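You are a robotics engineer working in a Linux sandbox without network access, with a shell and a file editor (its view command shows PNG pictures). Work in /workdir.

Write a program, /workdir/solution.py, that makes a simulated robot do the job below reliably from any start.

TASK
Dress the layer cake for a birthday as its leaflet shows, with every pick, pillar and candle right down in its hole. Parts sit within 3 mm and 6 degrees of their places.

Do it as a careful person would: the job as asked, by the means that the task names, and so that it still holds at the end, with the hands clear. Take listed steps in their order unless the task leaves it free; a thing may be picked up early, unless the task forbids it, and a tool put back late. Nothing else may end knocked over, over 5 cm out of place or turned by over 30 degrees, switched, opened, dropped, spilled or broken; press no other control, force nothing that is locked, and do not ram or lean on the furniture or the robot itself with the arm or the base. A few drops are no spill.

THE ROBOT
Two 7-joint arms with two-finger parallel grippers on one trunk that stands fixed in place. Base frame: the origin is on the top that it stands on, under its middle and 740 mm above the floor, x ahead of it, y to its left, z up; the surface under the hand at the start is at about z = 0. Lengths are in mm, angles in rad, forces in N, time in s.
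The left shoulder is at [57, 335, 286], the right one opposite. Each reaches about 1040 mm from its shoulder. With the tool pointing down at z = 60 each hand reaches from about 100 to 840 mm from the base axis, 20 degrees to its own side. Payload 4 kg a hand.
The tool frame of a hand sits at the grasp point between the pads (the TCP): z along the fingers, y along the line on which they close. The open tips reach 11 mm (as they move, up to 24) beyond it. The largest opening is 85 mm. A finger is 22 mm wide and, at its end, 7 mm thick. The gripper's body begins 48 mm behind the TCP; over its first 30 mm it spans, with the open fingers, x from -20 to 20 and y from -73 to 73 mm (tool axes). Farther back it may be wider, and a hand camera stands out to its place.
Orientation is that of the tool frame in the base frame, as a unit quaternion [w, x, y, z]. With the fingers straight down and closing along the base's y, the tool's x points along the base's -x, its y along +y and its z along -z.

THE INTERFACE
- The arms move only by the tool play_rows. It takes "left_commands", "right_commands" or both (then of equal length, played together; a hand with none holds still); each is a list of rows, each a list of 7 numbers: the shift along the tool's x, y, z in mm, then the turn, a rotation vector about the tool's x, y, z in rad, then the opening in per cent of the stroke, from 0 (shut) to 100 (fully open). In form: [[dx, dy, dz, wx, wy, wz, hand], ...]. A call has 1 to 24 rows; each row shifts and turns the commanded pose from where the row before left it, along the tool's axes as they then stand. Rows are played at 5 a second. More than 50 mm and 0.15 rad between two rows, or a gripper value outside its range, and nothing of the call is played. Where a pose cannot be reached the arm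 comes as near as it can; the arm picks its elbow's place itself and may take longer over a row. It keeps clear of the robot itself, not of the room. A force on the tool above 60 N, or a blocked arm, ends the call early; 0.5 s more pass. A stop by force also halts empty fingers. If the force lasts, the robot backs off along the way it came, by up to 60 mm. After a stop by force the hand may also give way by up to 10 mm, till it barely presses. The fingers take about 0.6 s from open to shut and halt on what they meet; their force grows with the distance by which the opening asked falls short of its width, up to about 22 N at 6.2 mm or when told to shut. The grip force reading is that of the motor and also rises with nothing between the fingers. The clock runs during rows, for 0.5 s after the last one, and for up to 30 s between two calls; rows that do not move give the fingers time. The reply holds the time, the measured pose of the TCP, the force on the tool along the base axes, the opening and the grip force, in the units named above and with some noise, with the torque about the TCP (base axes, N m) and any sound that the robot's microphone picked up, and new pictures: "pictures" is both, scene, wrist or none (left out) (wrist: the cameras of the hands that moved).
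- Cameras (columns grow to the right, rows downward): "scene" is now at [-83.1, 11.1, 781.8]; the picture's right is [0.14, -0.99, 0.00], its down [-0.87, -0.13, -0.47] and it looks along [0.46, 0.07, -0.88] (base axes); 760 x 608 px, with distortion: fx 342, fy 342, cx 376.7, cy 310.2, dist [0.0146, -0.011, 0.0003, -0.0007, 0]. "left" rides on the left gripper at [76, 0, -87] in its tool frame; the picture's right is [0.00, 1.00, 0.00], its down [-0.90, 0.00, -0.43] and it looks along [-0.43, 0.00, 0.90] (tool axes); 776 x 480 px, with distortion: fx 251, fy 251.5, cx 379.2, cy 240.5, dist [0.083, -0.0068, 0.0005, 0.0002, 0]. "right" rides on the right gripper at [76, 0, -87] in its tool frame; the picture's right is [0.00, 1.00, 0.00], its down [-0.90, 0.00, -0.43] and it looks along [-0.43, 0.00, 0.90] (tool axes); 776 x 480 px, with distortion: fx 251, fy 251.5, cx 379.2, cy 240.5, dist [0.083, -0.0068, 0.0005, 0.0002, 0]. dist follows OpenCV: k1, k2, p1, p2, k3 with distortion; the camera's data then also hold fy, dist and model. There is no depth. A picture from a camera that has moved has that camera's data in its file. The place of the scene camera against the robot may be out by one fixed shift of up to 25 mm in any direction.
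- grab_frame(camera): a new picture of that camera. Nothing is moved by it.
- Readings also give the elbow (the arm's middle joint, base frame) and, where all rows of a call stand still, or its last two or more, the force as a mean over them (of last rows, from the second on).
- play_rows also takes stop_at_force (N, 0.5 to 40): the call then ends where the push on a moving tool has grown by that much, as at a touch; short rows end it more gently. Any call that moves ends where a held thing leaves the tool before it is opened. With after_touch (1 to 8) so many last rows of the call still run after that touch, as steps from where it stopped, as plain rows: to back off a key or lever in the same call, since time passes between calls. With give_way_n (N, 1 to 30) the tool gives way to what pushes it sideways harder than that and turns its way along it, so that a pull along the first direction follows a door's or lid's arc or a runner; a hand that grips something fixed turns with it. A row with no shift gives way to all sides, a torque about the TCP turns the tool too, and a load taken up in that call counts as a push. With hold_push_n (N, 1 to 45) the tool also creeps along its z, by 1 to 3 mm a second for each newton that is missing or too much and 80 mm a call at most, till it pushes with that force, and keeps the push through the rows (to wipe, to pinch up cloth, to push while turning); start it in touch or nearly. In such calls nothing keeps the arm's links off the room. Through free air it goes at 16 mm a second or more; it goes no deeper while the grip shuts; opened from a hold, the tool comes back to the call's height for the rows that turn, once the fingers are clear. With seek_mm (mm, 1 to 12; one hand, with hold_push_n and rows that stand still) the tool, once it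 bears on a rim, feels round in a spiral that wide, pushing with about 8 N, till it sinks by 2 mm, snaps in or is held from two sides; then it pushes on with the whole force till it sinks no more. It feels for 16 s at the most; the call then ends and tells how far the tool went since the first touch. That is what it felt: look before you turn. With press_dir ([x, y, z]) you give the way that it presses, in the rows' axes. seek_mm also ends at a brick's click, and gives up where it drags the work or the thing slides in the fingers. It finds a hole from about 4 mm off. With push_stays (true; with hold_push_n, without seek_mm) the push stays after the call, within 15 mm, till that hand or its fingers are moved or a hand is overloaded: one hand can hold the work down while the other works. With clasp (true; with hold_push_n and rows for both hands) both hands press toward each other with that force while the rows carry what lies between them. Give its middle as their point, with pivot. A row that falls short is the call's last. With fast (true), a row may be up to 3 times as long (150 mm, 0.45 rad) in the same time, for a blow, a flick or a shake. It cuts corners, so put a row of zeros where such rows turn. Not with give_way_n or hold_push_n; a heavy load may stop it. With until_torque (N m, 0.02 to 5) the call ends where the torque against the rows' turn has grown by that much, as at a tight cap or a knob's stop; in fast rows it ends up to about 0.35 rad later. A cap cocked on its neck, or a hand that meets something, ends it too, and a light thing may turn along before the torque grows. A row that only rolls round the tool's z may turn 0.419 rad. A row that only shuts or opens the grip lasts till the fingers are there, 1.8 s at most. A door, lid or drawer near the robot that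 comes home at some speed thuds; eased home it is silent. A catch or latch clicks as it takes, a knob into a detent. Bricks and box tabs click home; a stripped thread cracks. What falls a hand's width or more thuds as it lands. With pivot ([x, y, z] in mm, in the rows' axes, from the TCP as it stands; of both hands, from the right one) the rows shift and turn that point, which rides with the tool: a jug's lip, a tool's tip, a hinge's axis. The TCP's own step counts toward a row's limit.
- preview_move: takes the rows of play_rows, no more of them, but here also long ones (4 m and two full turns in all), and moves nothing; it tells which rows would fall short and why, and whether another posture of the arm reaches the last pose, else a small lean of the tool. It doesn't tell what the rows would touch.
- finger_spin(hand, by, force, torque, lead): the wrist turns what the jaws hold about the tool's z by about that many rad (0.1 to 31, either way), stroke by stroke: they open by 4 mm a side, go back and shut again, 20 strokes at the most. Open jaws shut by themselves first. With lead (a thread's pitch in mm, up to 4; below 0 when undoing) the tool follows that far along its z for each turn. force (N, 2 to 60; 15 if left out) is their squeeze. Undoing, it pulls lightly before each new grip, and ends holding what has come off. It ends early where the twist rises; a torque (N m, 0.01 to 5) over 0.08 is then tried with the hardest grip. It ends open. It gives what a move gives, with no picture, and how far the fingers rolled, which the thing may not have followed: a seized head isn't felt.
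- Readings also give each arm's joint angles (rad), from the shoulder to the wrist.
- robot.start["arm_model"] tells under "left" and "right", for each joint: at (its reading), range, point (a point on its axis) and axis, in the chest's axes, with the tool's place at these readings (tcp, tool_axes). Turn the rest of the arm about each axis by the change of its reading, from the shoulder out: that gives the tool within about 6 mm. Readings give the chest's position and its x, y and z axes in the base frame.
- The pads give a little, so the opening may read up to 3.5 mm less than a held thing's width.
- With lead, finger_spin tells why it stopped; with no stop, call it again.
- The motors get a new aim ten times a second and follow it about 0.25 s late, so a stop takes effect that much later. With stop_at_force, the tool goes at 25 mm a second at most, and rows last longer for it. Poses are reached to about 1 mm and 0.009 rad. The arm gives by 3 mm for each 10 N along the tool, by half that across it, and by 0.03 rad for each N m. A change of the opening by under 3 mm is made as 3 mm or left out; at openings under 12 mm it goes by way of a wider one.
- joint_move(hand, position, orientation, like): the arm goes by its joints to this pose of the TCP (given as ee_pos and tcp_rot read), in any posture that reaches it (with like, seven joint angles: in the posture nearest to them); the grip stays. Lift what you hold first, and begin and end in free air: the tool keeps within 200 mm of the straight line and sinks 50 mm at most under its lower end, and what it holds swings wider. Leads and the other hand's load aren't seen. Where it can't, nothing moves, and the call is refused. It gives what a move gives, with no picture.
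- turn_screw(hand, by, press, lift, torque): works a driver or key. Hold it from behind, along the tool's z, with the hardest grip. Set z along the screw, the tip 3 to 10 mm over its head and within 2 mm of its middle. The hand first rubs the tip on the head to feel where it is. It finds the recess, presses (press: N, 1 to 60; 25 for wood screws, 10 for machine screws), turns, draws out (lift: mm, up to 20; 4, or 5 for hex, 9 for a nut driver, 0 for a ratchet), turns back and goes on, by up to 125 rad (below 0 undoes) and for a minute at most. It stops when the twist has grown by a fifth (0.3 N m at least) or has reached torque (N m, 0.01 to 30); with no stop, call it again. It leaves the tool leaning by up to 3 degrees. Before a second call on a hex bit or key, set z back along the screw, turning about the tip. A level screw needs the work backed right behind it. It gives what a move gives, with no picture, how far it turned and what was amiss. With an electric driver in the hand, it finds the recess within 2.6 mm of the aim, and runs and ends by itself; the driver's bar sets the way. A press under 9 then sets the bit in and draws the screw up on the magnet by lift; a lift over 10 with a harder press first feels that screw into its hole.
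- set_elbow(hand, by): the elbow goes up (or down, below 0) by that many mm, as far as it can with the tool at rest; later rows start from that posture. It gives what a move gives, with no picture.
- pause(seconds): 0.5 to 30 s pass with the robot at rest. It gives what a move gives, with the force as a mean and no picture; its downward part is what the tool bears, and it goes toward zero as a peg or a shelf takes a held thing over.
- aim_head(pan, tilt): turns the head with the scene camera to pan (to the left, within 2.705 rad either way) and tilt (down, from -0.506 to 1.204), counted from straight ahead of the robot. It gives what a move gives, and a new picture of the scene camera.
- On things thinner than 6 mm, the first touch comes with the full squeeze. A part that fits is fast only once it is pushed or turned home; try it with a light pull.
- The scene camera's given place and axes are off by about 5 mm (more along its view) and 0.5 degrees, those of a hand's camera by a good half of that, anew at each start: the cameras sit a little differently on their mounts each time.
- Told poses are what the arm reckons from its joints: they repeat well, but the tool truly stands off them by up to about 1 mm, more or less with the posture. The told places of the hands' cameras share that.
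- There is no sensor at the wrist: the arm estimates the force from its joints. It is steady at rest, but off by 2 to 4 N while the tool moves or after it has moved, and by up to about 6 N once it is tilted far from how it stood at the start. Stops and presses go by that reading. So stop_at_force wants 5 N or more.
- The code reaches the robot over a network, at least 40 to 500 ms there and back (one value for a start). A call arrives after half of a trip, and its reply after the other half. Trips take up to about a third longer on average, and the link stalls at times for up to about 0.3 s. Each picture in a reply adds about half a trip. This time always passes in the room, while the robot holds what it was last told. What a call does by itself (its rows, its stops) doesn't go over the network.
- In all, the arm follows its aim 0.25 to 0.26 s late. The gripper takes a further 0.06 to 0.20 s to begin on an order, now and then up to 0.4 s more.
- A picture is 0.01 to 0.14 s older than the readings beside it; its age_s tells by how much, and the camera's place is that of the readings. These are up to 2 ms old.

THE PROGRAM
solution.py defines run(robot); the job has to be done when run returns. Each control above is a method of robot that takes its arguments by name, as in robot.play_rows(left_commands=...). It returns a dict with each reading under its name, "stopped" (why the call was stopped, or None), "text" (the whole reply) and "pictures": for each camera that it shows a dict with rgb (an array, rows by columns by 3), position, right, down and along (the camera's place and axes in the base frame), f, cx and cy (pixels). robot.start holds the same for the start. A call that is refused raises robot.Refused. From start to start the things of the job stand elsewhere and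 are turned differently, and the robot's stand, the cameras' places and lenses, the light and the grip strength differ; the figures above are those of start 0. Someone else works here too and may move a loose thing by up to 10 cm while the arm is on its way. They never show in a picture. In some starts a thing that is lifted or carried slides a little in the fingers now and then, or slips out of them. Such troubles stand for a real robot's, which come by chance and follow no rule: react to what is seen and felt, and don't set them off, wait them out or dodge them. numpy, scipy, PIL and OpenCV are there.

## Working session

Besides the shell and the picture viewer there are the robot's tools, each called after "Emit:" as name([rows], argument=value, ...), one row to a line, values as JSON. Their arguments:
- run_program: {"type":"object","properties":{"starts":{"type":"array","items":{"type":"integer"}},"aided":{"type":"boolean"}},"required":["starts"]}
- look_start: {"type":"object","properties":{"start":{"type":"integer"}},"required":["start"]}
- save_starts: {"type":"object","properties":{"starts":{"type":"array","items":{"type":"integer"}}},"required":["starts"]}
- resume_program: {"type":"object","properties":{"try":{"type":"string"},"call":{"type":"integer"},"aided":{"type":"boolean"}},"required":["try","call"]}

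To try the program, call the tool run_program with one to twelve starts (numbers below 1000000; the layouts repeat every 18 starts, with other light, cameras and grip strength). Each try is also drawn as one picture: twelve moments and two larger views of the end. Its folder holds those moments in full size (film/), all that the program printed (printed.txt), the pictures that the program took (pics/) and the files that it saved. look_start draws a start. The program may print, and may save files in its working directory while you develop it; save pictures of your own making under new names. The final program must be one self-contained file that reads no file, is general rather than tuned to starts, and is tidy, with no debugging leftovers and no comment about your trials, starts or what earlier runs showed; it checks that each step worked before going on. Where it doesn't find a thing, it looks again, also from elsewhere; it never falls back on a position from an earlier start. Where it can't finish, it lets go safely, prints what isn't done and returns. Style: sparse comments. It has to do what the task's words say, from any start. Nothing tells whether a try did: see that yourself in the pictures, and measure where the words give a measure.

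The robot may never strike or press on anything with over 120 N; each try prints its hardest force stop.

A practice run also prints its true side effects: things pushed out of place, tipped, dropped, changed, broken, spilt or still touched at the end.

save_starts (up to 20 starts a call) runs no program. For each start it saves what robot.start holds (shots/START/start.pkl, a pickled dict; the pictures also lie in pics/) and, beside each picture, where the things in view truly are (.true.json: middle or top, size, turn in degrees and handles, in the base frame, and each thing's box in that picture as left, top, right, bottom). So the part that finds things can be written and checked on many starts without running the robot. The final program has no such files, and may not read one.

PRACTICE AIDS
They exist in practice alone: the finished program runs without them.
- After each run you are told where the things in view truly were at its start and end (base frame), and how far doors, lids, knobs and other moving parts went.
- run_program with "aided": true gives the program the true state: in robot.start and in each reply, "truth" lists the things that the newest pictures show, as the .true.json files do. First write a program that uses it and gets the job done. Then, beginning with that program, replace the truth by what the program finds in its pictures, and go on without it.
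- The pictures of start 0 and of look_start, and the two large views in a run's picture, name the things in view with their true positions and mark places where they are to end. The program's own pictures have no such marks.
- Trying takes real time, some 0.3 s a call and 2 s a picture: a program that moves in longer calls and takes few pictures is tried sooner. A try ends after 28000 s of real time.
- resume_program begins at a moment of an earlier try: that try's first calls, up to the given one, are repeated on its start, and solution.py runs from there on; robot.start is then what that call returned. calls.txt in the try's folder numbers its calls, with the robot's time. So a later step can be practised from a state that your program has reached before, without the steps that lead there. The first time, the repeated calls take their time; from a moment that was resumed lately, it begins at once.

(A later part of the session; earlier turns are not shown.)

```bash
cd /workdir && cat src/h_job.py
```

```text
# ---------------------------------------------------------------- the job

def seats(kind, mouths, yaw=0.0):
    return upright(*(mouths - DEPTH[kind] * Z).T, np.arctan2(mouths[:, 1], mouths[:, 0]) + yaw)


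# The leaflet's steps: the kind of part, what bears it, and its poses on that.
STEPS = [(BEE, CAKE, seats(BEE, BEE_HOLES, np.pi / 2)),
         (PILLAR, CAKE, seats(PILLAR, PILLAR_HOLES)),
         (PLATE, CAKE, seats(PLATE, grid(0, 0, CAKE_TOP + 51), np.pi / 3)),
         (HEXAGON, PLATE, seats(HEXAGON, CELLS + 4.5 * Z)),
         (HIVE, PLATE, seats(HIVE, grid(0, 0, 73))),
         (HOLDER, HEXAGON, seats(HOLDER, grid(0, 0, HEX_TOP))),
         (CANDLE, HOLDER, seats(CANDLE, grid(0, 0, 33)))]
# The openings by which the fingers close on a soft cake.
GENTLY = (52, 48.5, 45)
# Where to try, around the measured place, for a hole that was missed.
PROBES = np.vstack([np.zeros((2, 3)), ring(0, 1.1, 4), ring(0, 1.9, 4, phase=np.pi / 4)])
HOVER = 25


def misplacement(kind, pose, seat):
    """How far a part is off its seat, where 1 is the most that may pass."""
    middle = shift(kind.centre)
    error = untwist(inv(seat @ middle) @ pose @ middle)
    note("  off", error[:3], np.degrees(error[3:]))  #dev
    lean = 0.055 if kind in (PLATE, HEXAGON) else 0.14
    return max(norm(error[:2]) / 2.4, abs(error[2]) / 2.2, norm(error[3:5]) / lean, bool(kind.symmetry) * abs(error[5]) / 0.075)


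class Job(Survey):
    def confirm(self, thing, view):
        """Measures a loose part and its neighbours anew."""
        there = self.refit(thing, [view])
        if thing.merit < SURE - 0.1 and thing.level is not None and thing.kind in STEMS:
            there = self.reconsider(thing, view)
        if not there:
            for stand in self.all(BIG_RACK) + self.all(SMALL_RACK):
                if distance(thing.pose[:3, 3], [stand]) < -3:
                    self.things.remove(stand)
            self.lose(thing)
            raise Trouble(f"the {thing.kind.name} is not where it was")
        known = len(self.things)
        self.review(view, thing)
        if len(self.things) < known:
            self.views.append(view)
            self.find(False, 1)
        for other in self.around(thing):
            if other.kind in COUNTS and not other.placed and distance(thing.centre, [other]) < 50:
                self.refit(other, [view], 2.0)

    def inspect(self, thing):
        """Looks at a part till it has been seen well from two sides."""
        for _ in range(2):
            close = [view for view in thing.views if view.scale(thing.centre) > 0.9]
            ways = np.array([unit(view.eye - thing.centre) for view in close]).reshape(-1, 3)
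            if close and (thing.kind not in STEMS or thing.merit > SURE - 0.1 and (ways @ ways.T).min() < 0.92):
                return
            near = np.vstack([thing.centre, apply(thing.pose, thing.kind.balls[::5, :3])])
            self.confirm(thing, self.look(near, 170, 25, apart=close, but=[thing]))

    def pick(self, thing, seat):
        """Takes a part up; returns the arm that has it."""
        with contextlib.suppress(NoWay):
            self.inspect(thing)
        for arm, goal, width, use in pick_plans(self.arms, thing, seat):
            arm.opening = width + PLAY
            if arm.try_travel(np.array([arm.above(goal, 75), goal])):
                break
        else:
            self.push_free(thing)
            raise Trouble(f"the {thing.kind.name} can't be gripped where it is")
        planned = inv(goal) @ thing.pose
        note("  plan", arm.name, use, "w", width, "gap %.1f" % lane(goal, width, arm.obstacles(thing)), goal[:3, 2], planned[:3, 3], planned[:3, 2])  #dev
        for level in (75, 35):
            arm.move(shift(level * Z) @ goal, 20, stop_at_force=10)
            self.confirm(thing, self.snap(arm)[0])
            goal = follow(goal, planned, thing)
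            if lane(goal, width, arm.obstacles(thing)) < 0.3 or norm(untwist(inv(arm.pose) @ goal)[3:]) > 0.25:
                raise NoWay(f"the {thing.kind.name} lies otherwise than it seemed")
        arm.move(shift(12 * Z) @ goal, 5, stop_at_force=7)
        aim = arm.settle(goal, 12, 0.7)
        arm.follow(line(arm.aim, aim, 2.5), stop_at_force=6)
        for opening in GENTLY if thing.kind is HEXAGON else [0]:
            arm.set_opening(opening)
        note("  closed", arm.width, untwist(inv(goal) @ arm.pose)[:3], arm.force, truth(thing))  #dev
        if not max(width - 5, 2) < arm.width < width + 4 and thing.kind is not HEXAGON:
            arm.set_opening(width + PLAY)
            raise Trouble(f"the fingers missed the {thing.kind.name}")
        arm.hold(thing, use)
        arm.follow(line(aim, shift(45 * Z) @ aim, 8))
        arm.rise()
        self.check_hold(arm)
        return arm

    def push_free(self, thing):
        """Pushes a part out of a corner of the table with shut fingers."""
        for arm, way in push_plans(self.arms, thing, self.table) if thing.centre[2] < 40 else ():
            arm.opening = 0
            if arm.try_travel(np.array([arm.above(way[0]), *way])):
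                break
        else:
            raise NoWay(f"the {thing.kind.name} can't be got at")
        note("  push", arm.name, way[2][:3, 2], way[3][:3, 3] - way[2][:3, 3])  #dev
        arm.move(way[0], 20, stop_at_force=10)
        self.confirm(thing, self.snap(arm)[0])
        if room(arm.hand(way[2]), [thing]) < 1:
            raise NoWay(f"the {thing.kind.name} lies otherwise than it seemed")
        try:
            arm.follow(polyline([arm.pose, way[1], shift(15 * Z) @ way[2]], 8), stop_at_force=8)
            aim = arm.settle(way[2], 15, 0.8)
            arm.follow(line(arm.aim, aim, 2.5), stop_at_force=6)
            self.forget(thing, thing.centre + way[3][:3, 3] - way[2][:3, 3])
            arm.follow(line(aim, aim @ inv(way[2]) @ way[3], 4), stop_at_force=6)
        finally:
            lifted = shift((way[1][2, 3] - arm.pose[2, 3]) * Z) @ arm.pose
            arm.follow(polyline([arm.pose, lifted, lifted @ shift(-70 * Z)], 15))

    def check_hold(self, arm):
        thing = arm.held
        gone = arm.width < 2
        if thing.kind is HEXAGON:
            gone = self.fit_grip(arm, self.snap(arm), loose(1.5, 0.05))[1] < 0.45
        if gone:
            arm.held = None
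            self.forget(thing, thing.centre)
            raise Trouble(f"the {thing.kind.name} has left the fingers")

    def measure_grip(self, arm, views, doubt):
        grip, match = self.fit_grip(arm, views, np.array(doubt))
        if match < 0.3 + 0.12 * (arm.held.kind is HEXAGON):
            raise Trouble(f"the {arm.held.kind.name} can't be made out in the hand")
        arm.grip, arm.held.pose = grip, arm.pose @ grip

    def hand_over(self, giver):
        thing, taker = giver.held, giver.other
        width = TOP_GRIP[thing.kind][1]

        def grips():
            free = receiving_grips(thing.kind, giver.grip, giver.width)
            if not len(free):
                raise NoWay(f"the other hand can't get at the {thing.kind.name}")
            return free

        def ways(give, take):
            return np.array([give, give @ shift(-70 * Z)]), np.array([take @ shift(-60 * Z), take])

        taker.opening = width + 2 * PLAY
        for give, take in meetings(giver, taker, grips(), self.cake):
            out, into = ways(give, take)
            if taker.posture_for(into) is not None and giver.try_travel(out):
                break
        else:
            raise NoWay("the hands find no place to meet")
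        taker.travel(into, True)
        for standoff in (30, 0):
            self.check_hold(giver)
            self.measure_grip(giver, self.snap(taker, giver), (3, 1, 3, 0.15, 0.15, 0.15))
            options = thing.pose @ grips()
            take = options[norm(untwist(inv(take) @ options)[:, 3:]).argmin()]
            taker.move(take @ shift(-standoff * Z), 6, stop_at_force=8)
        taker.settle(take, 0, 0.7)
        taker.set_opening(0)
        note("  taken", taker.width, taker.force, giver.force, truth(thing))  #dev
        if taker.width < width - 6:
            taker.set_opening(width + 2 * PLAY)
            raise Trouble(f"the {taker.name} hand missed the {thing.kind.name}")
        giver.held = None
        giver.set_opening(giver.width + 14)
        taker.hold(thing, "place")
        giver.move(giver.pose @ shift(-70 * Z), 15)
        self.check_hold(taker)
        return taker

    def both_views(self, arm, base):
        """Pictures from both hands, made to agree on the thing that is to bear a part."""
        own, side = self.snap(arm, arm.other)
        if not self.refit(base, [own], 1.0):
            raise Trouble(f"the {base.kind.name} is not where it was")
        seen = fit(base.kind, base.pose, [side], self.around(base), loose(1.5, 0.001), spans=(3, 2, 1.2, 0.8))[0]
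        side.told = shift(base.pose[:3, 3] - seen[:3, 3]) @ side.told
        note("  side off", base.pose[:3, 3] - seen[:3, 3])  #dev
        return [own, side]

    def sight(self, arm, base, seat):
        """Measures the held part and its seat; returns the hand's pose with the part on that."""
        self.measure_grip(arm, self.both_views(arm, base), (2, 0.5, 2, 0.03, 0.08, 0.06))
        return nearest(arm.held, base.pose @ seat) @ inv(arm.grip)

    def line_up(self, arm, base, seat, goal):
        thing = arm.held
        for _ in range(3):
            arm.move(shift((DEPTH[thing.kind] + HOVER) * Z) @ goal, 8)
            last, goal = goal, self.sight(arm, base, seat)
            if lane(goal, TOP_GRIP[thing.kind][1], arm.obstacles()) < 0:
                raise Trouble(f"the {thing.kind.name} has slid in the fingers")
            step = untwist(inv(last) @ goal)
            if norm(step[:3]) < 2 and norm(step[3:]) < 0.04:
                break
        return goal

    def insert(self, arm, base, seat):
        thing = arm.held
        kind, depth = thing.kind, DEPTH[thing.kind]
        goals = placings(arm, arm.grip, thing, base.pose @ seat)
        if not any(arm.try_travel(np.array([arm.above(goal, depth + 60), goal])) for goal in goals):
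            raise NoWay(f"the {kind.name} can't be brought to its place")
        self.check_hold(arm)
        own = self.snap(arm)[0]
        if not self.refit(base, [own]):
            raise Trouble(f"the {base.kind.name} is not where it was")
        goal = nearest(thing, base.pose @ seat) @ inv(arm.grip)
        arm.move(shift((depth + HOVER) * Z) @ goal, 5, stop_at_force=8)
        mouth = (base.pose @ seat)[:3, 3] + depth * Z
        self.aim_camera(mouth + np.array([14, 5, 22, 32, 42])[:, None] * Z, 160, 56, apart=[own], but=[thing])
        for attempt, probe in enumerate(PROBES):
            goal = self.line_up(arm, base, seat, goal)
            arm.move(shift(probe + (depth + 5) * Z) @ goal, 5)
            aim = arm.settle(shift(probe) @ goal, depth + 5, 0.35)
            note("  tip", truth(thing))  #dev
            if self.press_home(arm, aim, depth):
                goal = self.sight(arm, base, seat)
                if misplacement(kind, thing.pose, goal @ arm.grip) < 1 + 0.1 * attempt:
                    return self.release(arm)
            arm.follow(line(arm.aim, shift((depth + 12) * Z) @ aim, 6))
        raise Trouble(f"the {kind.name} does not go into its place")

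    def press_home(self, arm, goal, depth):
        """Lowers a part in small steps at the rim of its hole and at the end; tells whether it got down."""
        level = arm.feel(goal, np.arange(depth + 4.2, max(depth - 4, 3), -0.8))
        if level is None and depth > 7:
            if arm.play(line(arm.aim, shift(3 * Z) @ goal, 1.5), stop_at_force=6):
                note("   stopped", arm.pose[2, 3] - goal[2, 3], arm.force)  #dev
                return arm.pose[2, 3] - goal[2, 3] < 3
        if level is None:
            level = arm.feel(goal, np.arange(2.4, -1 if arm.held.kind is HEXAGON else -3, -0.8))
        return level is None or level < 2

    def release(self, arm):
        thing, arm.held = arm.held, None
        thing.views, thing.level = [], None
        arm.set_opening(max(arm.width, TOP_GRIP[thing.kind][1]) + PLAY)
        arm.follow(line(arm.aim, shift(45 * Z) @ arm.aim, 9))

    def check_seat(self, thing, arm, base, seat):
        kind, views = thing.kind, self.both_views(arm, base)
        goal, things = nearest(thing, base.pose @ seat), self.around(thing)
        thing.pose, match, _ = fit(kind, goal, views, things, loose(2, 0.08), exact=2)
        note("  seated %.2f n %d" % (match, _), truth(thing))  #dev
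        if match < 0.3 or misplacement(kind, thing.pose, goal) > 0.9 + 0.1 * thing.failures:
            raise Trouble(f"the {kind.name} does not sit in its place")
        thing.pose, thing.placed = goal, True
        base.riders.append(thing)

    def put_down(self, arm):
        """Lays the held part on a free place of the table."""
        thing = arm.held
        spots = self.table.points[::23]
        costs = norm(spots - self.cake.pose[:3, 3]) / 150 + crampedness(spots, thing, arm.obstacles())
        lying = shift(-thing.centre) @ thing.pose
        if arm.pose[2, 2] > -0.45:
            lying = turn("y", np.pi) @ arm.grip
        parts = shift(spots[np.argsort(costs)[:30]])[:, None] @ turn("z", rad(np.arange(0, 360, 30))) @ lying
        poses = parts.reshape(-1, 4, 4) @ inv(arm.grip)
        poses = shift((0.5 - height(arm.hand(poses[0]))) * Z) @ poses
        poses = poses[room(arm.hand(poses), arm.obstacles()) > 15]
        for goal in poses[np.argsort(arm.awkwardness(poses))[:30]]:
            if arm.try_travel(np.array([arm.above(goal), goal])):
                arm.move(shift(15 * Z) @ goal, 5, stop_at_force=8)
                arm.play(line(arm.aim, goal, 1.5), stop_at_force=5)
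                self.forget(thing, thing.centre)
                self.release(arm)
                return arm.rise()
        raise NoWay(f"there is no free place for the {thing.kind.name}")

    def recover(self):
        """Brings both hands into free air and out of the scene camera's sight of the cake."""
        for arm in self.arms:
            if arm.other.held and ball_gap(arm.hand(arm.pose), arm.other.hand(arm.other.pose)) < 25:
                arm.move(arm.pose @ shift(-70 * Z), 15)
        for arm in self.arms:
            arm.rise()
            if arm.held:
                self.check_hold(arm)
        if self.cake:
            self.clear_sight()

    def choose(self, kind):
        """The part to take next: one that has got onto the cake, or else the one with the most room."""
        if kind in self.missing():
            self.search([kind, RACK_SEATS.get(kind, [kind])[0]], 16, True)
        parts = [thing for thing in self.all(kind) if not thing.placed]
        if not parts:
            self.refuted.clear()
            raise Trouble(f"no {kind.name} is to be seen")
        thing = max(parts, key=lambda part: (distance(part.centre, self.around(part)) - 100 * part.failures
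                                             + 600 * (part.centre[2] > CAKE_TOP - 10)))
        note("==", kind.name, truth(thing))  #dev
        thing.failures += 1
        return thing

    def mount(self, kind, base, seat):
        self.views = [self.overview()]
        self.track_cake(self.views[0])
        arm = next((arm for arm in self.arms if arm.held), None) or self.pick(self.choose(kind), base.pose @ seat)
        thing = arm.held
        arm.tries += 1
        if arm.use == "move" or arm.tries > 2:
            self.put_down(arm)
            raise Trouble(f"the {kind.name} has to be gripped anew")
        if arm.use == "hand over":
            arm = self.hand_over(arm)
        self.insert(arm, base, seat)
        self.check_seat(thing, arm, base, seat)

    def insist(self, action, tries):
        """Tries a step till it works, and leaves the hands in free air."""
        for _ in range(tries):
            try:
                for arm in self.arms:
                    arm.rise()
                return action()
            except (Trouble, ValueError, IndexError) as trouble:
                last = trouble
                note("!! ", trouble if isinstance(trouble, Trouble) else traceback.format_exc())  #dev
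            for _ in range(3):
                with contextlib.suppress(Trouble):
                    self.recover()
                    break
        raise Trouble(last)

    def finish(self):
        """Leaves both hands empty and clear of the cake."""
        for arm in self.arms:
            if arm.held:
                self.put_down(arm)
        self.recover()


def follow(goal, planned, thing):
    """The grip that keeps its place on a part whose pose has been measured anew."""
    part = thing.pose if thing.kind.symmetry else frame(thing.pose[:3, 3], thing.pose[:3, 2], (goal @ planned)[:3, 0])
    moved = part @ inv(planned)
    return shift(Z * max(goal[2, 3] - moved[2, 3], 0) * (goal[2, 3] < 32)) @ moved


def nearest(thing, seat):
    """The seat, turned by the part's symmetry to where the part stands now."""
    angle = yaw_of(inv(seat) @ thing.pose)
    return seat @ turn("z", angle - (wrap(angle, 2 * np.pi / thing.kind.symmetry) if thing.kind.symmetry else 0))


def run(robot):
    job = Job(robot)
    watch(job)  #dev
    done = 0
    try:
        job.insist(job.get_bearings, 4)
        job.insist(lambda: job.search(COUNTS, 14, False), 3)
        surveyed(job)  #dev
        for kind, bearer, poses in STEPS:
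            for base in job.all(bearer):
                for seat in poses:
                    job.insist(lambda: job.mount(kind, base, seat), 12)
            done += 1
    except Trouble as trouble:
        print(f"Not done: {', '.join(step[0].name for step in STEPS[done:])} ({trouble}).")
    with contextlib.suppress(Trouble):
        job.insist(job.finish, 3)
```

```bash
cd /workdir && cat src/e_arm.py src/f_plan.py
```

```text
# ---------------------------------------------------------------- moving an arm

TRAVEL_HEIGHT = 110.0
BERTH = 50.0
TOUCH_FORCE = 3.0


class Arm:
    def __init__(self, robot, name, things):
        self.robot, self.name, self.things = robot, name, things
        self.side = 1 if name == "left" else -1
        self.other = None
        self.opening = 20.0
        self.held = self.grip = self.use = None
        self.tries = 0
        self.random = np.random.default_rng(1)
        self.read(robot.start)
        self.aim = self.pose

    def read(self, reply):
        self.pose = shift(reply[self.name + "_ee_pos"])
        self.pose[:3, :3] = Rotation.from_quat(np.roll(reply[self.name + "_tcp_rot"], -1)).as_matrix()
        self.q = np.array(reply[self.name + "_joint angles"], float)
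        self.width = reply[self.name + "_gripper_width"]
        self.force = np.array(reply[self.name + "_ft_force"], float)
        if self.held:
            self.held.pose = self.pose @ self.grip

    def call(self, control, **arguments):
        try:
            reply = getattr(self.robot, control)(**arguments)
        except self.robot.Refused as refusal:
            raise NoWay(f"{control} was refused: {refusal}") from refusal
        self.read(reply)
        self.other.read(reply)
        if reply["stopped"]:
            self.aim = self.pose
        return reply

    def hold(self, thing, use):
        self.held, self.grip, self.use, self.tries = thing, inv(self.pose) @ thing.pose, use, 0
        self.grip[1, 3] -= apply(self.grip, thing.kind.centre[None])[0, 1]

    def rows(self, poses):
        """The rows through the poses. They count from the last aim, unless the arm is far off that."""
        error = untwist(inv(self.aim) @ self.pose)
        if norm(error[:3]) > 3 or norm(error[3:]) > 0.02:
            self.aim = self.pose
        steps = untwist(inv(np.concatenate([self.aim[None], poses[:-1]])) @ poses)
        self.aim = poses[-1]
        return np.c_[steps, np.full(len(steps), 100 * self.opening / STROKE)].tolist()

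    def play(self, poses, **options):
        """Plays a row to each pose; returns why that was stopped, if it was."""
        rows = self.rows(poses)
        for first in range(0, len(rows), 24):
            stopped = self.call("play_rows", **{self.name + "_commands": rows[first:first + 24]}, **options)["stopped"]
            if stopped:
                return stopped
        return None

    def follow(self, poses, **options):
        stopped = self.play(poses, **options)
        if stopped or norm(self.pose[:3, 3] - poses[-1, :3, 3]) > 8:
            raise Trouble(f"the {self.name} arm did not get there: {stopped}")

    def move(self, goal, step=40.0, **options):
        self.follow(line(self.pose, goal, step), **options)

    def above(self, pose, least=0):
        """The nearest pose straight above that is in free air."""
        poses = shift(np.arange(least, 260, 10)[:, None] * Z) @ pose
        hand = self.hand(poses)
        gaps = np.minimum(room(hand, self.obstacles()), height(hand) - TRAVEL_HEIGHT + 20)
        return poses[np.argmax(gaps.clip(max=22) - 0.03 * np.arange(len(poses)))]

    def rise(self):
        goal = self.above(self.pose)
        if goal[2, 3] > self.pose[2, 3] + 1:
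            self.move(goal, 20)

    def settle(self, goal, level, within):
        """Corrects the aim till the hand truly stands at some level over a goal; returns the aim for the goal."""
        tip = (self.grip[:3, 3] if self.held else finger_reach(self.opening) * Z)[None]
        for _ in range(7):
            miss = (apply(goal, tip) - apply(self.pose, tip))[0] + level * Z
            if norm(miss * [1, 1, 0.5]) < within:
                break
            self.follow((shift(0.6 * miss) @ self.aim)[None])
        note("   settle", _, miss.round(2))  #dev
        return shift(-level * Z) @ self.aim

    def feel(self, goal, heights):
        """Steps down through some heights over the goal; returns that at which the hand is borne."""
        unloaded = []
        for level in heights:
            stopped = self.play((shift(level * Z) @ goal)[None])
            if stopped or len(unloaded) > 1 and self.force[2] > np.median(unloaded) + TOUCH_FORCE:
                note("   felt", level, np.round(unloaded, 1), self.force, untwist(inv(self.aim) @ self.pose)[:3], stopped)  #dev
                return level
            unloaded.append(self.force[2])
        note("   free", np.round(unloaded, 1), self.force, untwist(inv(self.aim) @ self.pose)[:3])  #dev
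        return None

    def stay(self):
        return [0.0] * 6 + [100 * self.opening / STROKE]

    def set_opening(self, width):
        self.opening = float(np.clip(width, 0, STROKE))
        self.call("play_rows", **{self.name + "_commands": [self.stay()] * 2})

    def hand(self, poses):
        """Balls for the hand and for what it holds."""
        balls = hand_balls(round(self.width if self.held else self.opening))
        if self.held:
            balls = np.vstack([balls, place_balls(self.grip, self.held.kind.balls)])
        return place_balls(poses, balls)

    def bulk(self, q):
        return np.concatenate([self.hand(links(q, self.side)[-1]), limb_balls(q, self.side)], -2)

    def obstacles(self, *but):
        return [t for t in self.things if t not in (self.held, self.other.held) + but]

    def limb_room(self, q):
        """The clearance of the links, also that of the hand from its own upper arm."""
        limbs, hand = limb_balls(q, self.side), self.hand(links(q, self.side)[-1])[..., PAD_BALLS::3, None, :]
        own = norm(hand[..., :3] - limbs[..., None, 8:, :3]) - hand[..., 3] - limbs[..., None, 8:, 3]
        return np.minimum.reduce([room(limbs[..., :11, :], self.obstacles()), height(limbs) - 100, own.min((-1, -2))])

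    def free_room(self, q, shared=True):
        """The clearance of the whole arm on its travels; shared counts the other arm in."""
        hand = self.hand(links(q, self.side)[-1])
        gap = np.minimum.reduce([self.limb_room(q), room(hand, self.obstacles()), height(hand) - TRAVEL_HEIGHT + 20])
        return np.minimum(gap, ball_gap(self.bulk(q), self.other.bulk(self.other.q)) - 10) if shared else gap

    def can_follow(self, q, poses, shared=False):
        """Whether the joints and links allow the straight ways through the poses."""
        if len(poses) < 2:
            return np.ones(q.shape[:-1], bool)
        path = track(q, self.side, polyline(poses))
        gap = self.limb_room(path)
        if shared:
            gap = np.minimum(gap, ball_gap(self.bulk(path)[..., ::2, :], limb_balls(self.other.q, -self.side)) - 10)
        return (slack(path).min(0) > 0.17) & (gap.min(0) > 5)

    def awkwardness(self, poses):
        q = postures(poses, self.side)
        return (strain(q, self.side) + 0.35 * np.abs(q - self.q).max(-1)).min(-1)

    def posture_for(self, poses, shared=False):
        """The best posture at the first of the poses from which the others can be followed."""
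        q = postures(poses[0], self.side)
        q = pull(q[slack(q) > 0.17], self.side, poses[0])
        if len(q):
            q = q[self.free_room(q, shared) > 8]
        if len(q):
            q = q[self.can_follow(q, poses, shared)]
        return q[np.argmin(strain(q, self.side) + 0.3 * norm(q - self.q))] if len(q) else None

    def fill(self, way):
        """For each leg of a route, the postures along it, a row apart."""
        legs = []
        for start, end in zip(way, way[1:]):
            tools = links(np.linspace(start, end, 30), self.side)[-1]
            steps = untwist(inv(tools[:-1]) @ tools[1:])
            length = np.cumsum(np.r_[0, np.maximum(norm(steps[:, :3]) / 44, norm(steps[:, 3:]) / 0.13) + 1e-6])
            marks = np.linspace(0, length[-1], int(length[-1]) + 2)[1:]
            legs.append(start + np.interp(marks, length, np.linspace(0, 1, 30))[:, None] * (end - start))
        return legs

    def gives_berth(self, ends, path):
        """Whether a path keeps well off the cake and all that is on it, but near its ends."""
        tools = links(np.vstack([ends, path]), self.side)[-1]
        gaps = room(self.hand(tools), [thing for thing in self.obstacles() if thing.placed])
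        wanted = (gaps[:2] - 3 + 0.3 * norm(tools[:, None, :3, 3] - tools[:2, :3, 3])).min(1)
        return (gaps > wanted.clip(max=BERTH)).all()

    def route(self, poses, shared):
        """The legs of a way through free air along which the joints can run evenly."""
        goal = self.posture_for(poses, shared)
        if goal is not None:
            ends = np.array([self.q, goal])
            margin = min(20, self.free_room(ends, shared).min() - 3)
            tools = links(ends, self.side)[-1]
            vias = [ends[:0]]
            for away in (70 * Z, 150 * Z, 230 * Z, -100 * tools[:, :3, 2], 70 * Z - 100 * tools[:, :3, 2]):
                clear = track(ends, self.side, shift(np.linspace(0, 1, 4)[1:, None, None] * away) @ tools)[-1]
                vias += [clear[:1], clear[1:], clear]
            random = ends.mean(0) + self.random.normal(size=(300, 7)) * np.linspace(0.15, 0.8, 300)[:, None]
            for via in itertools.chain(vias, random[slack(random) > 0.17, None][:150]):
                if not len(via) or slack(via).min() > 0.17 and self.free_room(via, shared).min() > margin:
                    legs = self.fill([self.q, *via, goal])
                    path = np.vstack(legs)
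                    if all(self.gives_berth(ends, part) and self.free_room(part, shared).min() > margin
                           for part in (path[::-5], path)):
                        return legs
        raise NoWay(f"the {self.name} arm finds no way")

    def rows_serve(self, start, path, poses):
        """Whether rows, in which the elbow goes its own way, do as well as the postures of a path."""
        if not len(path):
            return True
        real = track(start, self.side, links(path, self.side)[-1])
        return (slack(real).min() > min(0.17, slack(start) - 0.02)
                and self.free_room(real).min() > min(12, self.free_room(np.array([start, path[-1]])).min() - 6)
                and strain(real[-1], self.side) < strain(path[-1], self.side) + 0.6
                and self.can_follow(real[-1], poses, True))

    def travel(self, poses, shared=False):
        """Goes through free air to the first of the poses, ready to follow the others.

        The other arm makes way, unless shared says that it has to stay."""
        if not shared:
            path = np.vstack([self.q, *self.route(poses, False)])
            ahead = track(path[-1], self.side, polyline(poses)) if len(poses) > 1 else path[:0]
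            self.other.make_way(self.bulk(np.vstack([path, ahead]))[:, PAD_BALLS:].reshape(-1, 4))
        legs = self.route(poses, True)
        path = np.vstack(legs)
        tools = np.concatenate([links(path[:-1], self.side)[-1], poses[:1]])
        if not self.rows_serve(self.q, path, poses):
            apart = np.flatnonzero(ball_gap(self.hand(tools), self.other.hand(self.other.pose)) > 55)
            if not len(apart) or not self.rows_serve(path[apart[-1]], path[apart[-1] + 1:], poses):
                raise NoWay(f"the {self.name} arm has no room to swing")
            if apart[0]:
                self.follow(tools[:apart[0] + 1])
            for i in np.cumsum([len(leg) for leg in legs]) - 1:
                if apart[0] < i < apart[-1]:
                    self.swing(path[i])
            self.swing(path[apart[-1]])
            tools = tools[min(apart[-1] + 1, len(tools) - 1):]
        self.follow(tools)

    def try_travel(self, poses, shared=False):
        try:
            self.travel(poses, shared)
        except NoWay:
            return False
        return True

    def swing(self, q):
        tool = links(q, self.side)[-1]
        quaternion = np.roll(Rotation.from_matrix(tool[:3, :3]).as_quat(), 1)
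        stopped = self.call("joint_move", hand=self.name, position=tool[:3, 3].tolist(),
                            orientation=quaternion.tolist(), like=q.tolist())["stopped"]
        if stopped:
            raise Trouble(f"the {self.name} arm was stopped: {stopped}")
        self.aim = tool

    def make_way(self, swept):
        """Gets as far out of some balls as it can."""
        swept = swept[np.unique(np.round(swept / 25), axis=0, return_index=True)[1]]
        now = ball_gap(self.bulk(self.q), swept)
        if now > 45:
            return
        bearing, far, z, roll = combos(rad(np.arange(-20, 150, 20)) * self.side, (340, 440), (230, 340, 450), rad([0, 90, -90]))
        places = (shoulder(self.side) + heading(bearing) * far[:, None]) * [1, 1, 0] + Z * z[:, None]
        poses = frame(places, -Z, self.pose[:3, 0] + 1e-3 * X) @ turn("z", roll)
        q = postures(poses, self.side)
        cost = strain(q, self.side) + np.abs(q - self.q).max(-1)
        gaps = ball_gap(self.bulk(q[np.arange(len(q)), cost.argmin(1)])[:, ::2], swept)
        cost = cost.min(1) + np.maximum(90 - gaps, 0) / 15 + 50 * (gaps < now + 10)
        any(self.try_travel(poses[i:i + 1], True) for i in np.argsort(cost)[:40] if cost[i] < 50)


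# ---------------------------------------------------------------- choosing grips

# How far above its lower end the finger tips hold a part from the top, and its width there.
TOP_GRIP = {BEE: (33, 16), HOLDER: (21.5, 15), PILLAR: (70, 22), CANDLE: (31, 8),
            HIVE: (5, 32), HEXAGON: (14, 50), PLATE: (40, 12)}
# The stretches of the axis by which a lying part can be taken, and its width there.
STEMS = {BEE: [(4, 26, 4)], HOLDER: [(4, 18, 4), (21, 30, 15)], PILLAR: [(7, 35, 12), (42, 79, 16)],
         CANDLE: [(1, 48, 8)], HIVE: [(2, 22, 32)]}
# How far each part goes into what bears it.
DEPTH = {BEE: 26, PILLAR: 35, PLATE: 9.5, HEXAGON: 4.5, HIVE: 15, HOLDER: 18, CANDLE: 12}
# How much wider than a part the fingers open.
PLAY = 9
CAMERA_IN_HAND = frame(np.array([76.4, 0, -86.7]), (-0.4305, 0, 0.9025), Y)


def top_grips(kind, tilts=(0,)):
    """Poses of the tool in the part's frame, and how poor each hold is."""
    level, width = TOP_GRIP[kind]
    count = kind.symmetry if kind in (BEE, HEXAGON) else 24
    roll, tilt = combos(np.arange(count) * 2 * np.pi / count, rad(tilts))
    inset = 4 + 8 * np.abs(np.sin(tilt))
    return (turn("z", roll) @ shift(Z * (level + inset + 3 * np.abs(tilt))[:, None]) @ turn("y", np.pi + tilt)
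            @ shift(Z * (inset - finger_reach(width))[:, None])), 5 * np.abs(tilt)


def side_grips(thing, low, high, width):
    """Poses of the tool across a stretch of a part's stem, and how poor each hold is."""
    roll, pitch, level, depth = combos(rad(np.arange(-180, 180, 7.5)), rad(np.arange(-60, 91, 15)),
                                       np.linspace(low - 6, high, 15), [2.5, 3.5, 4.5, 5.5, 6.5, 8, 10, 13])
    poses = (frame(thing.pose[:3, 3], thing.pose[:3, 2], Z + 1e-3 * X) @ turn("z", roll) @ shift(level[:, None] * Z)
             @ turn("y", pitch - np.pi / 2) @ shift((depth - finger_reach(width))[:, None] * Z))
    along = np.arange(low + 0.5, high) - level[:, None]
    across, behind = along * np.cos(pitch)[:, None], depth[:, None] - along * np.sin(pitch)[:, None]
    contact = ((np.abs(across) < 10) & (behind > 2) & (behind < 35)).sum(1)
    keep = (contact >= 6) & (poses[:, 2, 2] < -0.45)
    poses, contact, depth = poses[keep], contact[keep], depth[keep]
    lowest = height(place_balls(poses, hand_balls(width + PLAY)[:PAD_BALLS]))
    cost = 8 / contact + 2 / depth + 2 * (1 + poses[:, 2, 2]) + np.abs(poses[:, 2, 1]) + np.maximum(2 - lowest, 0) / 2
    keep = np.flatnonzero(lowest > 0.6)
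    keep = keep[::len(keep) // 2500 + 1]
    poses, cost = poses[keep], cost[keep]
    wider = [Thing(Kind("", [solid]), thing.pose) for solid in thing.kind.solids if solid.half[0] > width / 2 + 1]
    free = np.minimum(*(room(place_balls(poses, hand_balls(width + extra)), wider, 5.0) for extra in (0, PLAY)))
    poses, cost = poses[free > 1.2], (cost + 1.5 / free.clip(1))[free > 1.2]
    return np.concatenate([poses, poses @ turn("z", np.pi)]), np.tile(cost, 2)


def receiving_grips(kind, grip, width):
    """The top grips that one hand can take while the other holds the part with a grip of some width."""
    grips, giver = top_grips(kind)[0], place_balls(inv(grip), hand_balls(round(width)))
    for back, extra in ((0, 0), (0, 2 * PLAY), (15, 2 * PLAY)):
        grips = grips[ball_gap(place_balls(grips @ shift(-back * Z), hand_balls(TOP_GRIP[kind][1] + extra)), giver) > 1.5]
    return grips


def lane(poses, width, things):
    """The clearance of the hand on its way down to each of the poses, and in closing there."""
    opened = place_balls(poses, hand_balls(width + PLAY))
    gaps = [room(place_balls(poses, hand_balls(width)[:PAD_BALLS]), things, 15.0), height(opened) + 1]
    return np.min(gaps + [room(opened + [0, 0, up, 0], things, 15.0) for up in (0, 25, 70)], 0)


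def rank(arms, thing, poses, costs, width):
    """The arms and grips that have room at a part, about the best first."""
    down = poses[:, 2, 2] < -0.45
    poses, costs = poses[down], costs[down]
    unseen = ramp(apply(inv(poses), thing.centre[None])[:, 0, 0], 0, -10)
    costs = costs + 0.6 * unseen + 0.3 * arms[0].random.random(len(poses))
    costs = costs + 0.5 * np.array([arm.awkwardness(poses) for arm in arms])
    order = np.argsort(costs.min(0))[:(costs.min(0) < 25).sum()]
    waiting = []
    for first in range(0, len(order), 150):
        batch = order[first:first + 150]
        for i, gap in zip(batch, lane(poses[batch], width, arms[0].obstacles(thing))):
            waiting += [(cost + 6 / gap, i, arm.name) for cost, arm in zip(costs[:, i], arms) if gap > 1 and cost < 25]
        waiting.sort()
        bound = costs[:, batch[-1]].min() + 0.8 if first + 150 < len(order) else np.inf
        while waiting and waiting[0][0] < bound:
            _, i, name = waiting.pop(0)
            yield next(arm for arm in arms if arm.name == name), poses[i]


def pick_plans(arms, thing, seat):
    """Arms, grips and widths for a part, and whether it can then be placed, handed over or only moved."""
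    def from_top(tilts):
        poses, costs = top_grips(kind, tilts)
        for arm, pose in rank(arms, thing, thing.pose @ poses, costs, TOP_GRIP[kind][1]):
            fits = len(placings(arm, inv(pose) @ thing.pose, thing, seat))
            yield arm, pose, TOP_GRIP[kind][1], "place" if fits else "move"

    def from_side(low, high, width):
        for arm, pose in itertools.islice(rank(arms, thing, *side_grips(thing, low, high, width), width), 200):
            fits = len(receiving_grips(kind, inv(pose) @ thing.pose, width))
            yield arm, pose, width, "hand over" if fits else "move"

    kind, makeshifts = thing.kind, []
    for plan in itertools.chain(from_top([0, -15, 15, -30, 30]), *[from_side(*stem) for stem in STEMS.get(kind, ())],
                                from_top([-45, 45, -60, 60])):
        if plan[-1] == "move":
            makeshifts.append(plan)
        else:
            yield plan
    yield from makeshifts


def crampedness(spots, thing, things):
    """How poor some places on the table are for taking a part from."""
    gaps = distance(spots + 10 * Z, things, far=200.0) - thing.kind.radius
    stands = norm(np.abs(spots[:, :2]) - shoulder(1)[:2])
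    return ramp(norm(spots), 420, 720) * 3 + 6 * (ramp(spots[:, 0], 240, -200) + ramp(stands, 260, 60) + ramp(gaps, 60, -20))


def pushes(thing, things, table):
    """The shifts, best first, that take a part over the table to where it has more room."""
    bearing, far = combos(rad(np.arange(0, 360, 15)), (30, 55, 80, 110))
    shifts = heading(bearing) * far[:, None]
    gaps = room(place_balls(shift(np.linspace(0, 1, 10)[:, None, None] * shifts) @ thing.pose, thing.kind.balls), things)
    ends = thing.centre * [1, 1, 0] + shifts
    off_table = np.array([norm(table.points[::3] - end).min() for end in (ends + 30 * heading(bearing))])
    costs = crampedness(ends, thing, things) + far / 60 + (gaps[0].clip(max=1) - gaps.min(0)).clip(0) / 1.5
    return [shifts[i] for i in np.argsort(costs + np.random.default_rng(thing.failures).random(len(costs))) if off_table[i] < 15]


def push_plans(arms, thing, table):
    """Arms and ways on which shut fingers come down behind a part, push it and leave."""
    things, hand = arms[0].obstacles(thing), hand_balls(0)
    bearing, lean, roll = combos(rad(np.arange(0, 360, 20)), rad([5, 20, 35, 48, 60]), rad(np.arange(0, 360, 30)))
    tools = turn("z", bearing) @ turn("y", np.pi + lean) @ turn("z", roll)
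    pads = place_balls(tools, hand[:PAD_BALLS])
    low = pads[..., 2:3] < height(pads)[:, None, None] + 7
    foot = (pads[..., :3] * low).sum(1) / low.sum(1)
    spot = apply(thing.pose, SPOTTING[thing.kind][2] * Z[None])[0]
    tools = shift((spot - foot) * [1, 1, 0] + (2.5 - height(pads))[:, None] * Z) @ tools
    tools = tools[height(place_balls(tools, hand[PAD_BALLS:])) > 4]
    costs = np.array([arm.awkwardness(tools) for arm in arms])
    tools, costs = tools[costs.min(0) < 25], costs[:, costs.min(0) < 25]
    for push in pushes(thing, things, table)[:40]:
        backs = np.arange(10, 80, 4.0)
        clear = room(place_balls(shift(-backs[:, None, None] * unit(push)) @ tools, hand[::2]), [thing], 6.0) > 4
        back = backs[clear.argmax(0)]
        start = shift(-back[:, None] * unit(push)) @ tools
        ways = shift(np.array([35 * Z, 0 * Z, push + 4 * unit(push), push + 35 * Z]))[:, None] @ start
        ways = np.concatenate([ways[:1] @ shift(-70 * Z), ways, ways[-1:] @ shift(-70 * Z)])
        gaps = room(place_balls(ways[:3], hand), [thing], 15.0).min(0) - 1
        for pose in [*ways, *(ways[1:] + ways[:-1]) / 2]:
            gaps[gaps > 1.5] = np.minimum(gaps[gaps > 1.5], room(place_balls(pose[gaps > 1.5], hand), things, 15.0))
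        raking = (-tools[:, :3, 2] @ unit(push)).clip(0)
        totals = 0.5 * costs + back / 20 + 4 * raking ** 2 + 6 / gaps.clip(0.1) + 50 * ((gaps <= 1.5) | ~clear.any(0))
        for a, i in zip(*np.unravel_index(np.argsort(totals, None)[:min(8, (totals < 25).sum())], totals.shape)):
            yield arms[a], ways[:, i]


def placings(arm, grip, thing, seat):
    """The poses, best first, in which an arm that has this grip can hold a part on its seat."""
    count = thing.kind.symmetry or 24
    poses = seat @ turn("z", np.arange(count) * 2 * np.pi / count) @ inv(grip)
    things = arm.obstacles(thing)
    gaps = lane(poses, TOP_GRIP[thing.kind][1], things)
    mouth = seat[:3, 3] + DEPTH[thing.kind] * Z
    eyes = (poses @ CAMERA_IN_HAND)[:, None, :3, 3]
    hidden = distance(mouth + unit(eyes - mouth) * np.arange(15, 100, 8.0)[:, None], things).min(1) < 6
    costs = arm.awkwardness(poses) + 8 / gaps.clip(0.1) + 2 * hidden
    return poses[np.argsort(costs)[:(costs < 30).sum()]]


def meetings(giver, taker, grips, cake):
    """Poses of both hands at which the taker can get the part from the giver, best first."""
    count = 8000
    parts = twist(np.c_[giver.random.uniform((200, -220, 170), (480, 220, 330), (count, 3)),
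                        Rotation.random(count, giver.random).as_rotvec()])
    gives, takes = parts @ inv(giver.grip), parts @ grips[giver.random.integers(len(grips), size=count)]
    keep = ((gives[:, 2, 2] < 0.1) & (takes[:, 2, 2] < 0.1) & ((takes[:, 1, 2] - gives[:, 1, 2]) * giver.side > 0.8)
            & (distance(parts[:, :3, 3], giver.obstacles(), far=80.0) > 70))
    parts, gives, takes = parts[keep], gives[keep], takes[keep]
    cost = (giver.awkwardness(gives) + taker.awkwardness(takes) + parts[:, 2, 3] / 200
            + ramp(norm(parts[:, :2, 3] - cake.pose[:2, 3]), 160, 110))
    return [(gives[i], takes[i]) for i in np.argsort(cost)[:60]]
```

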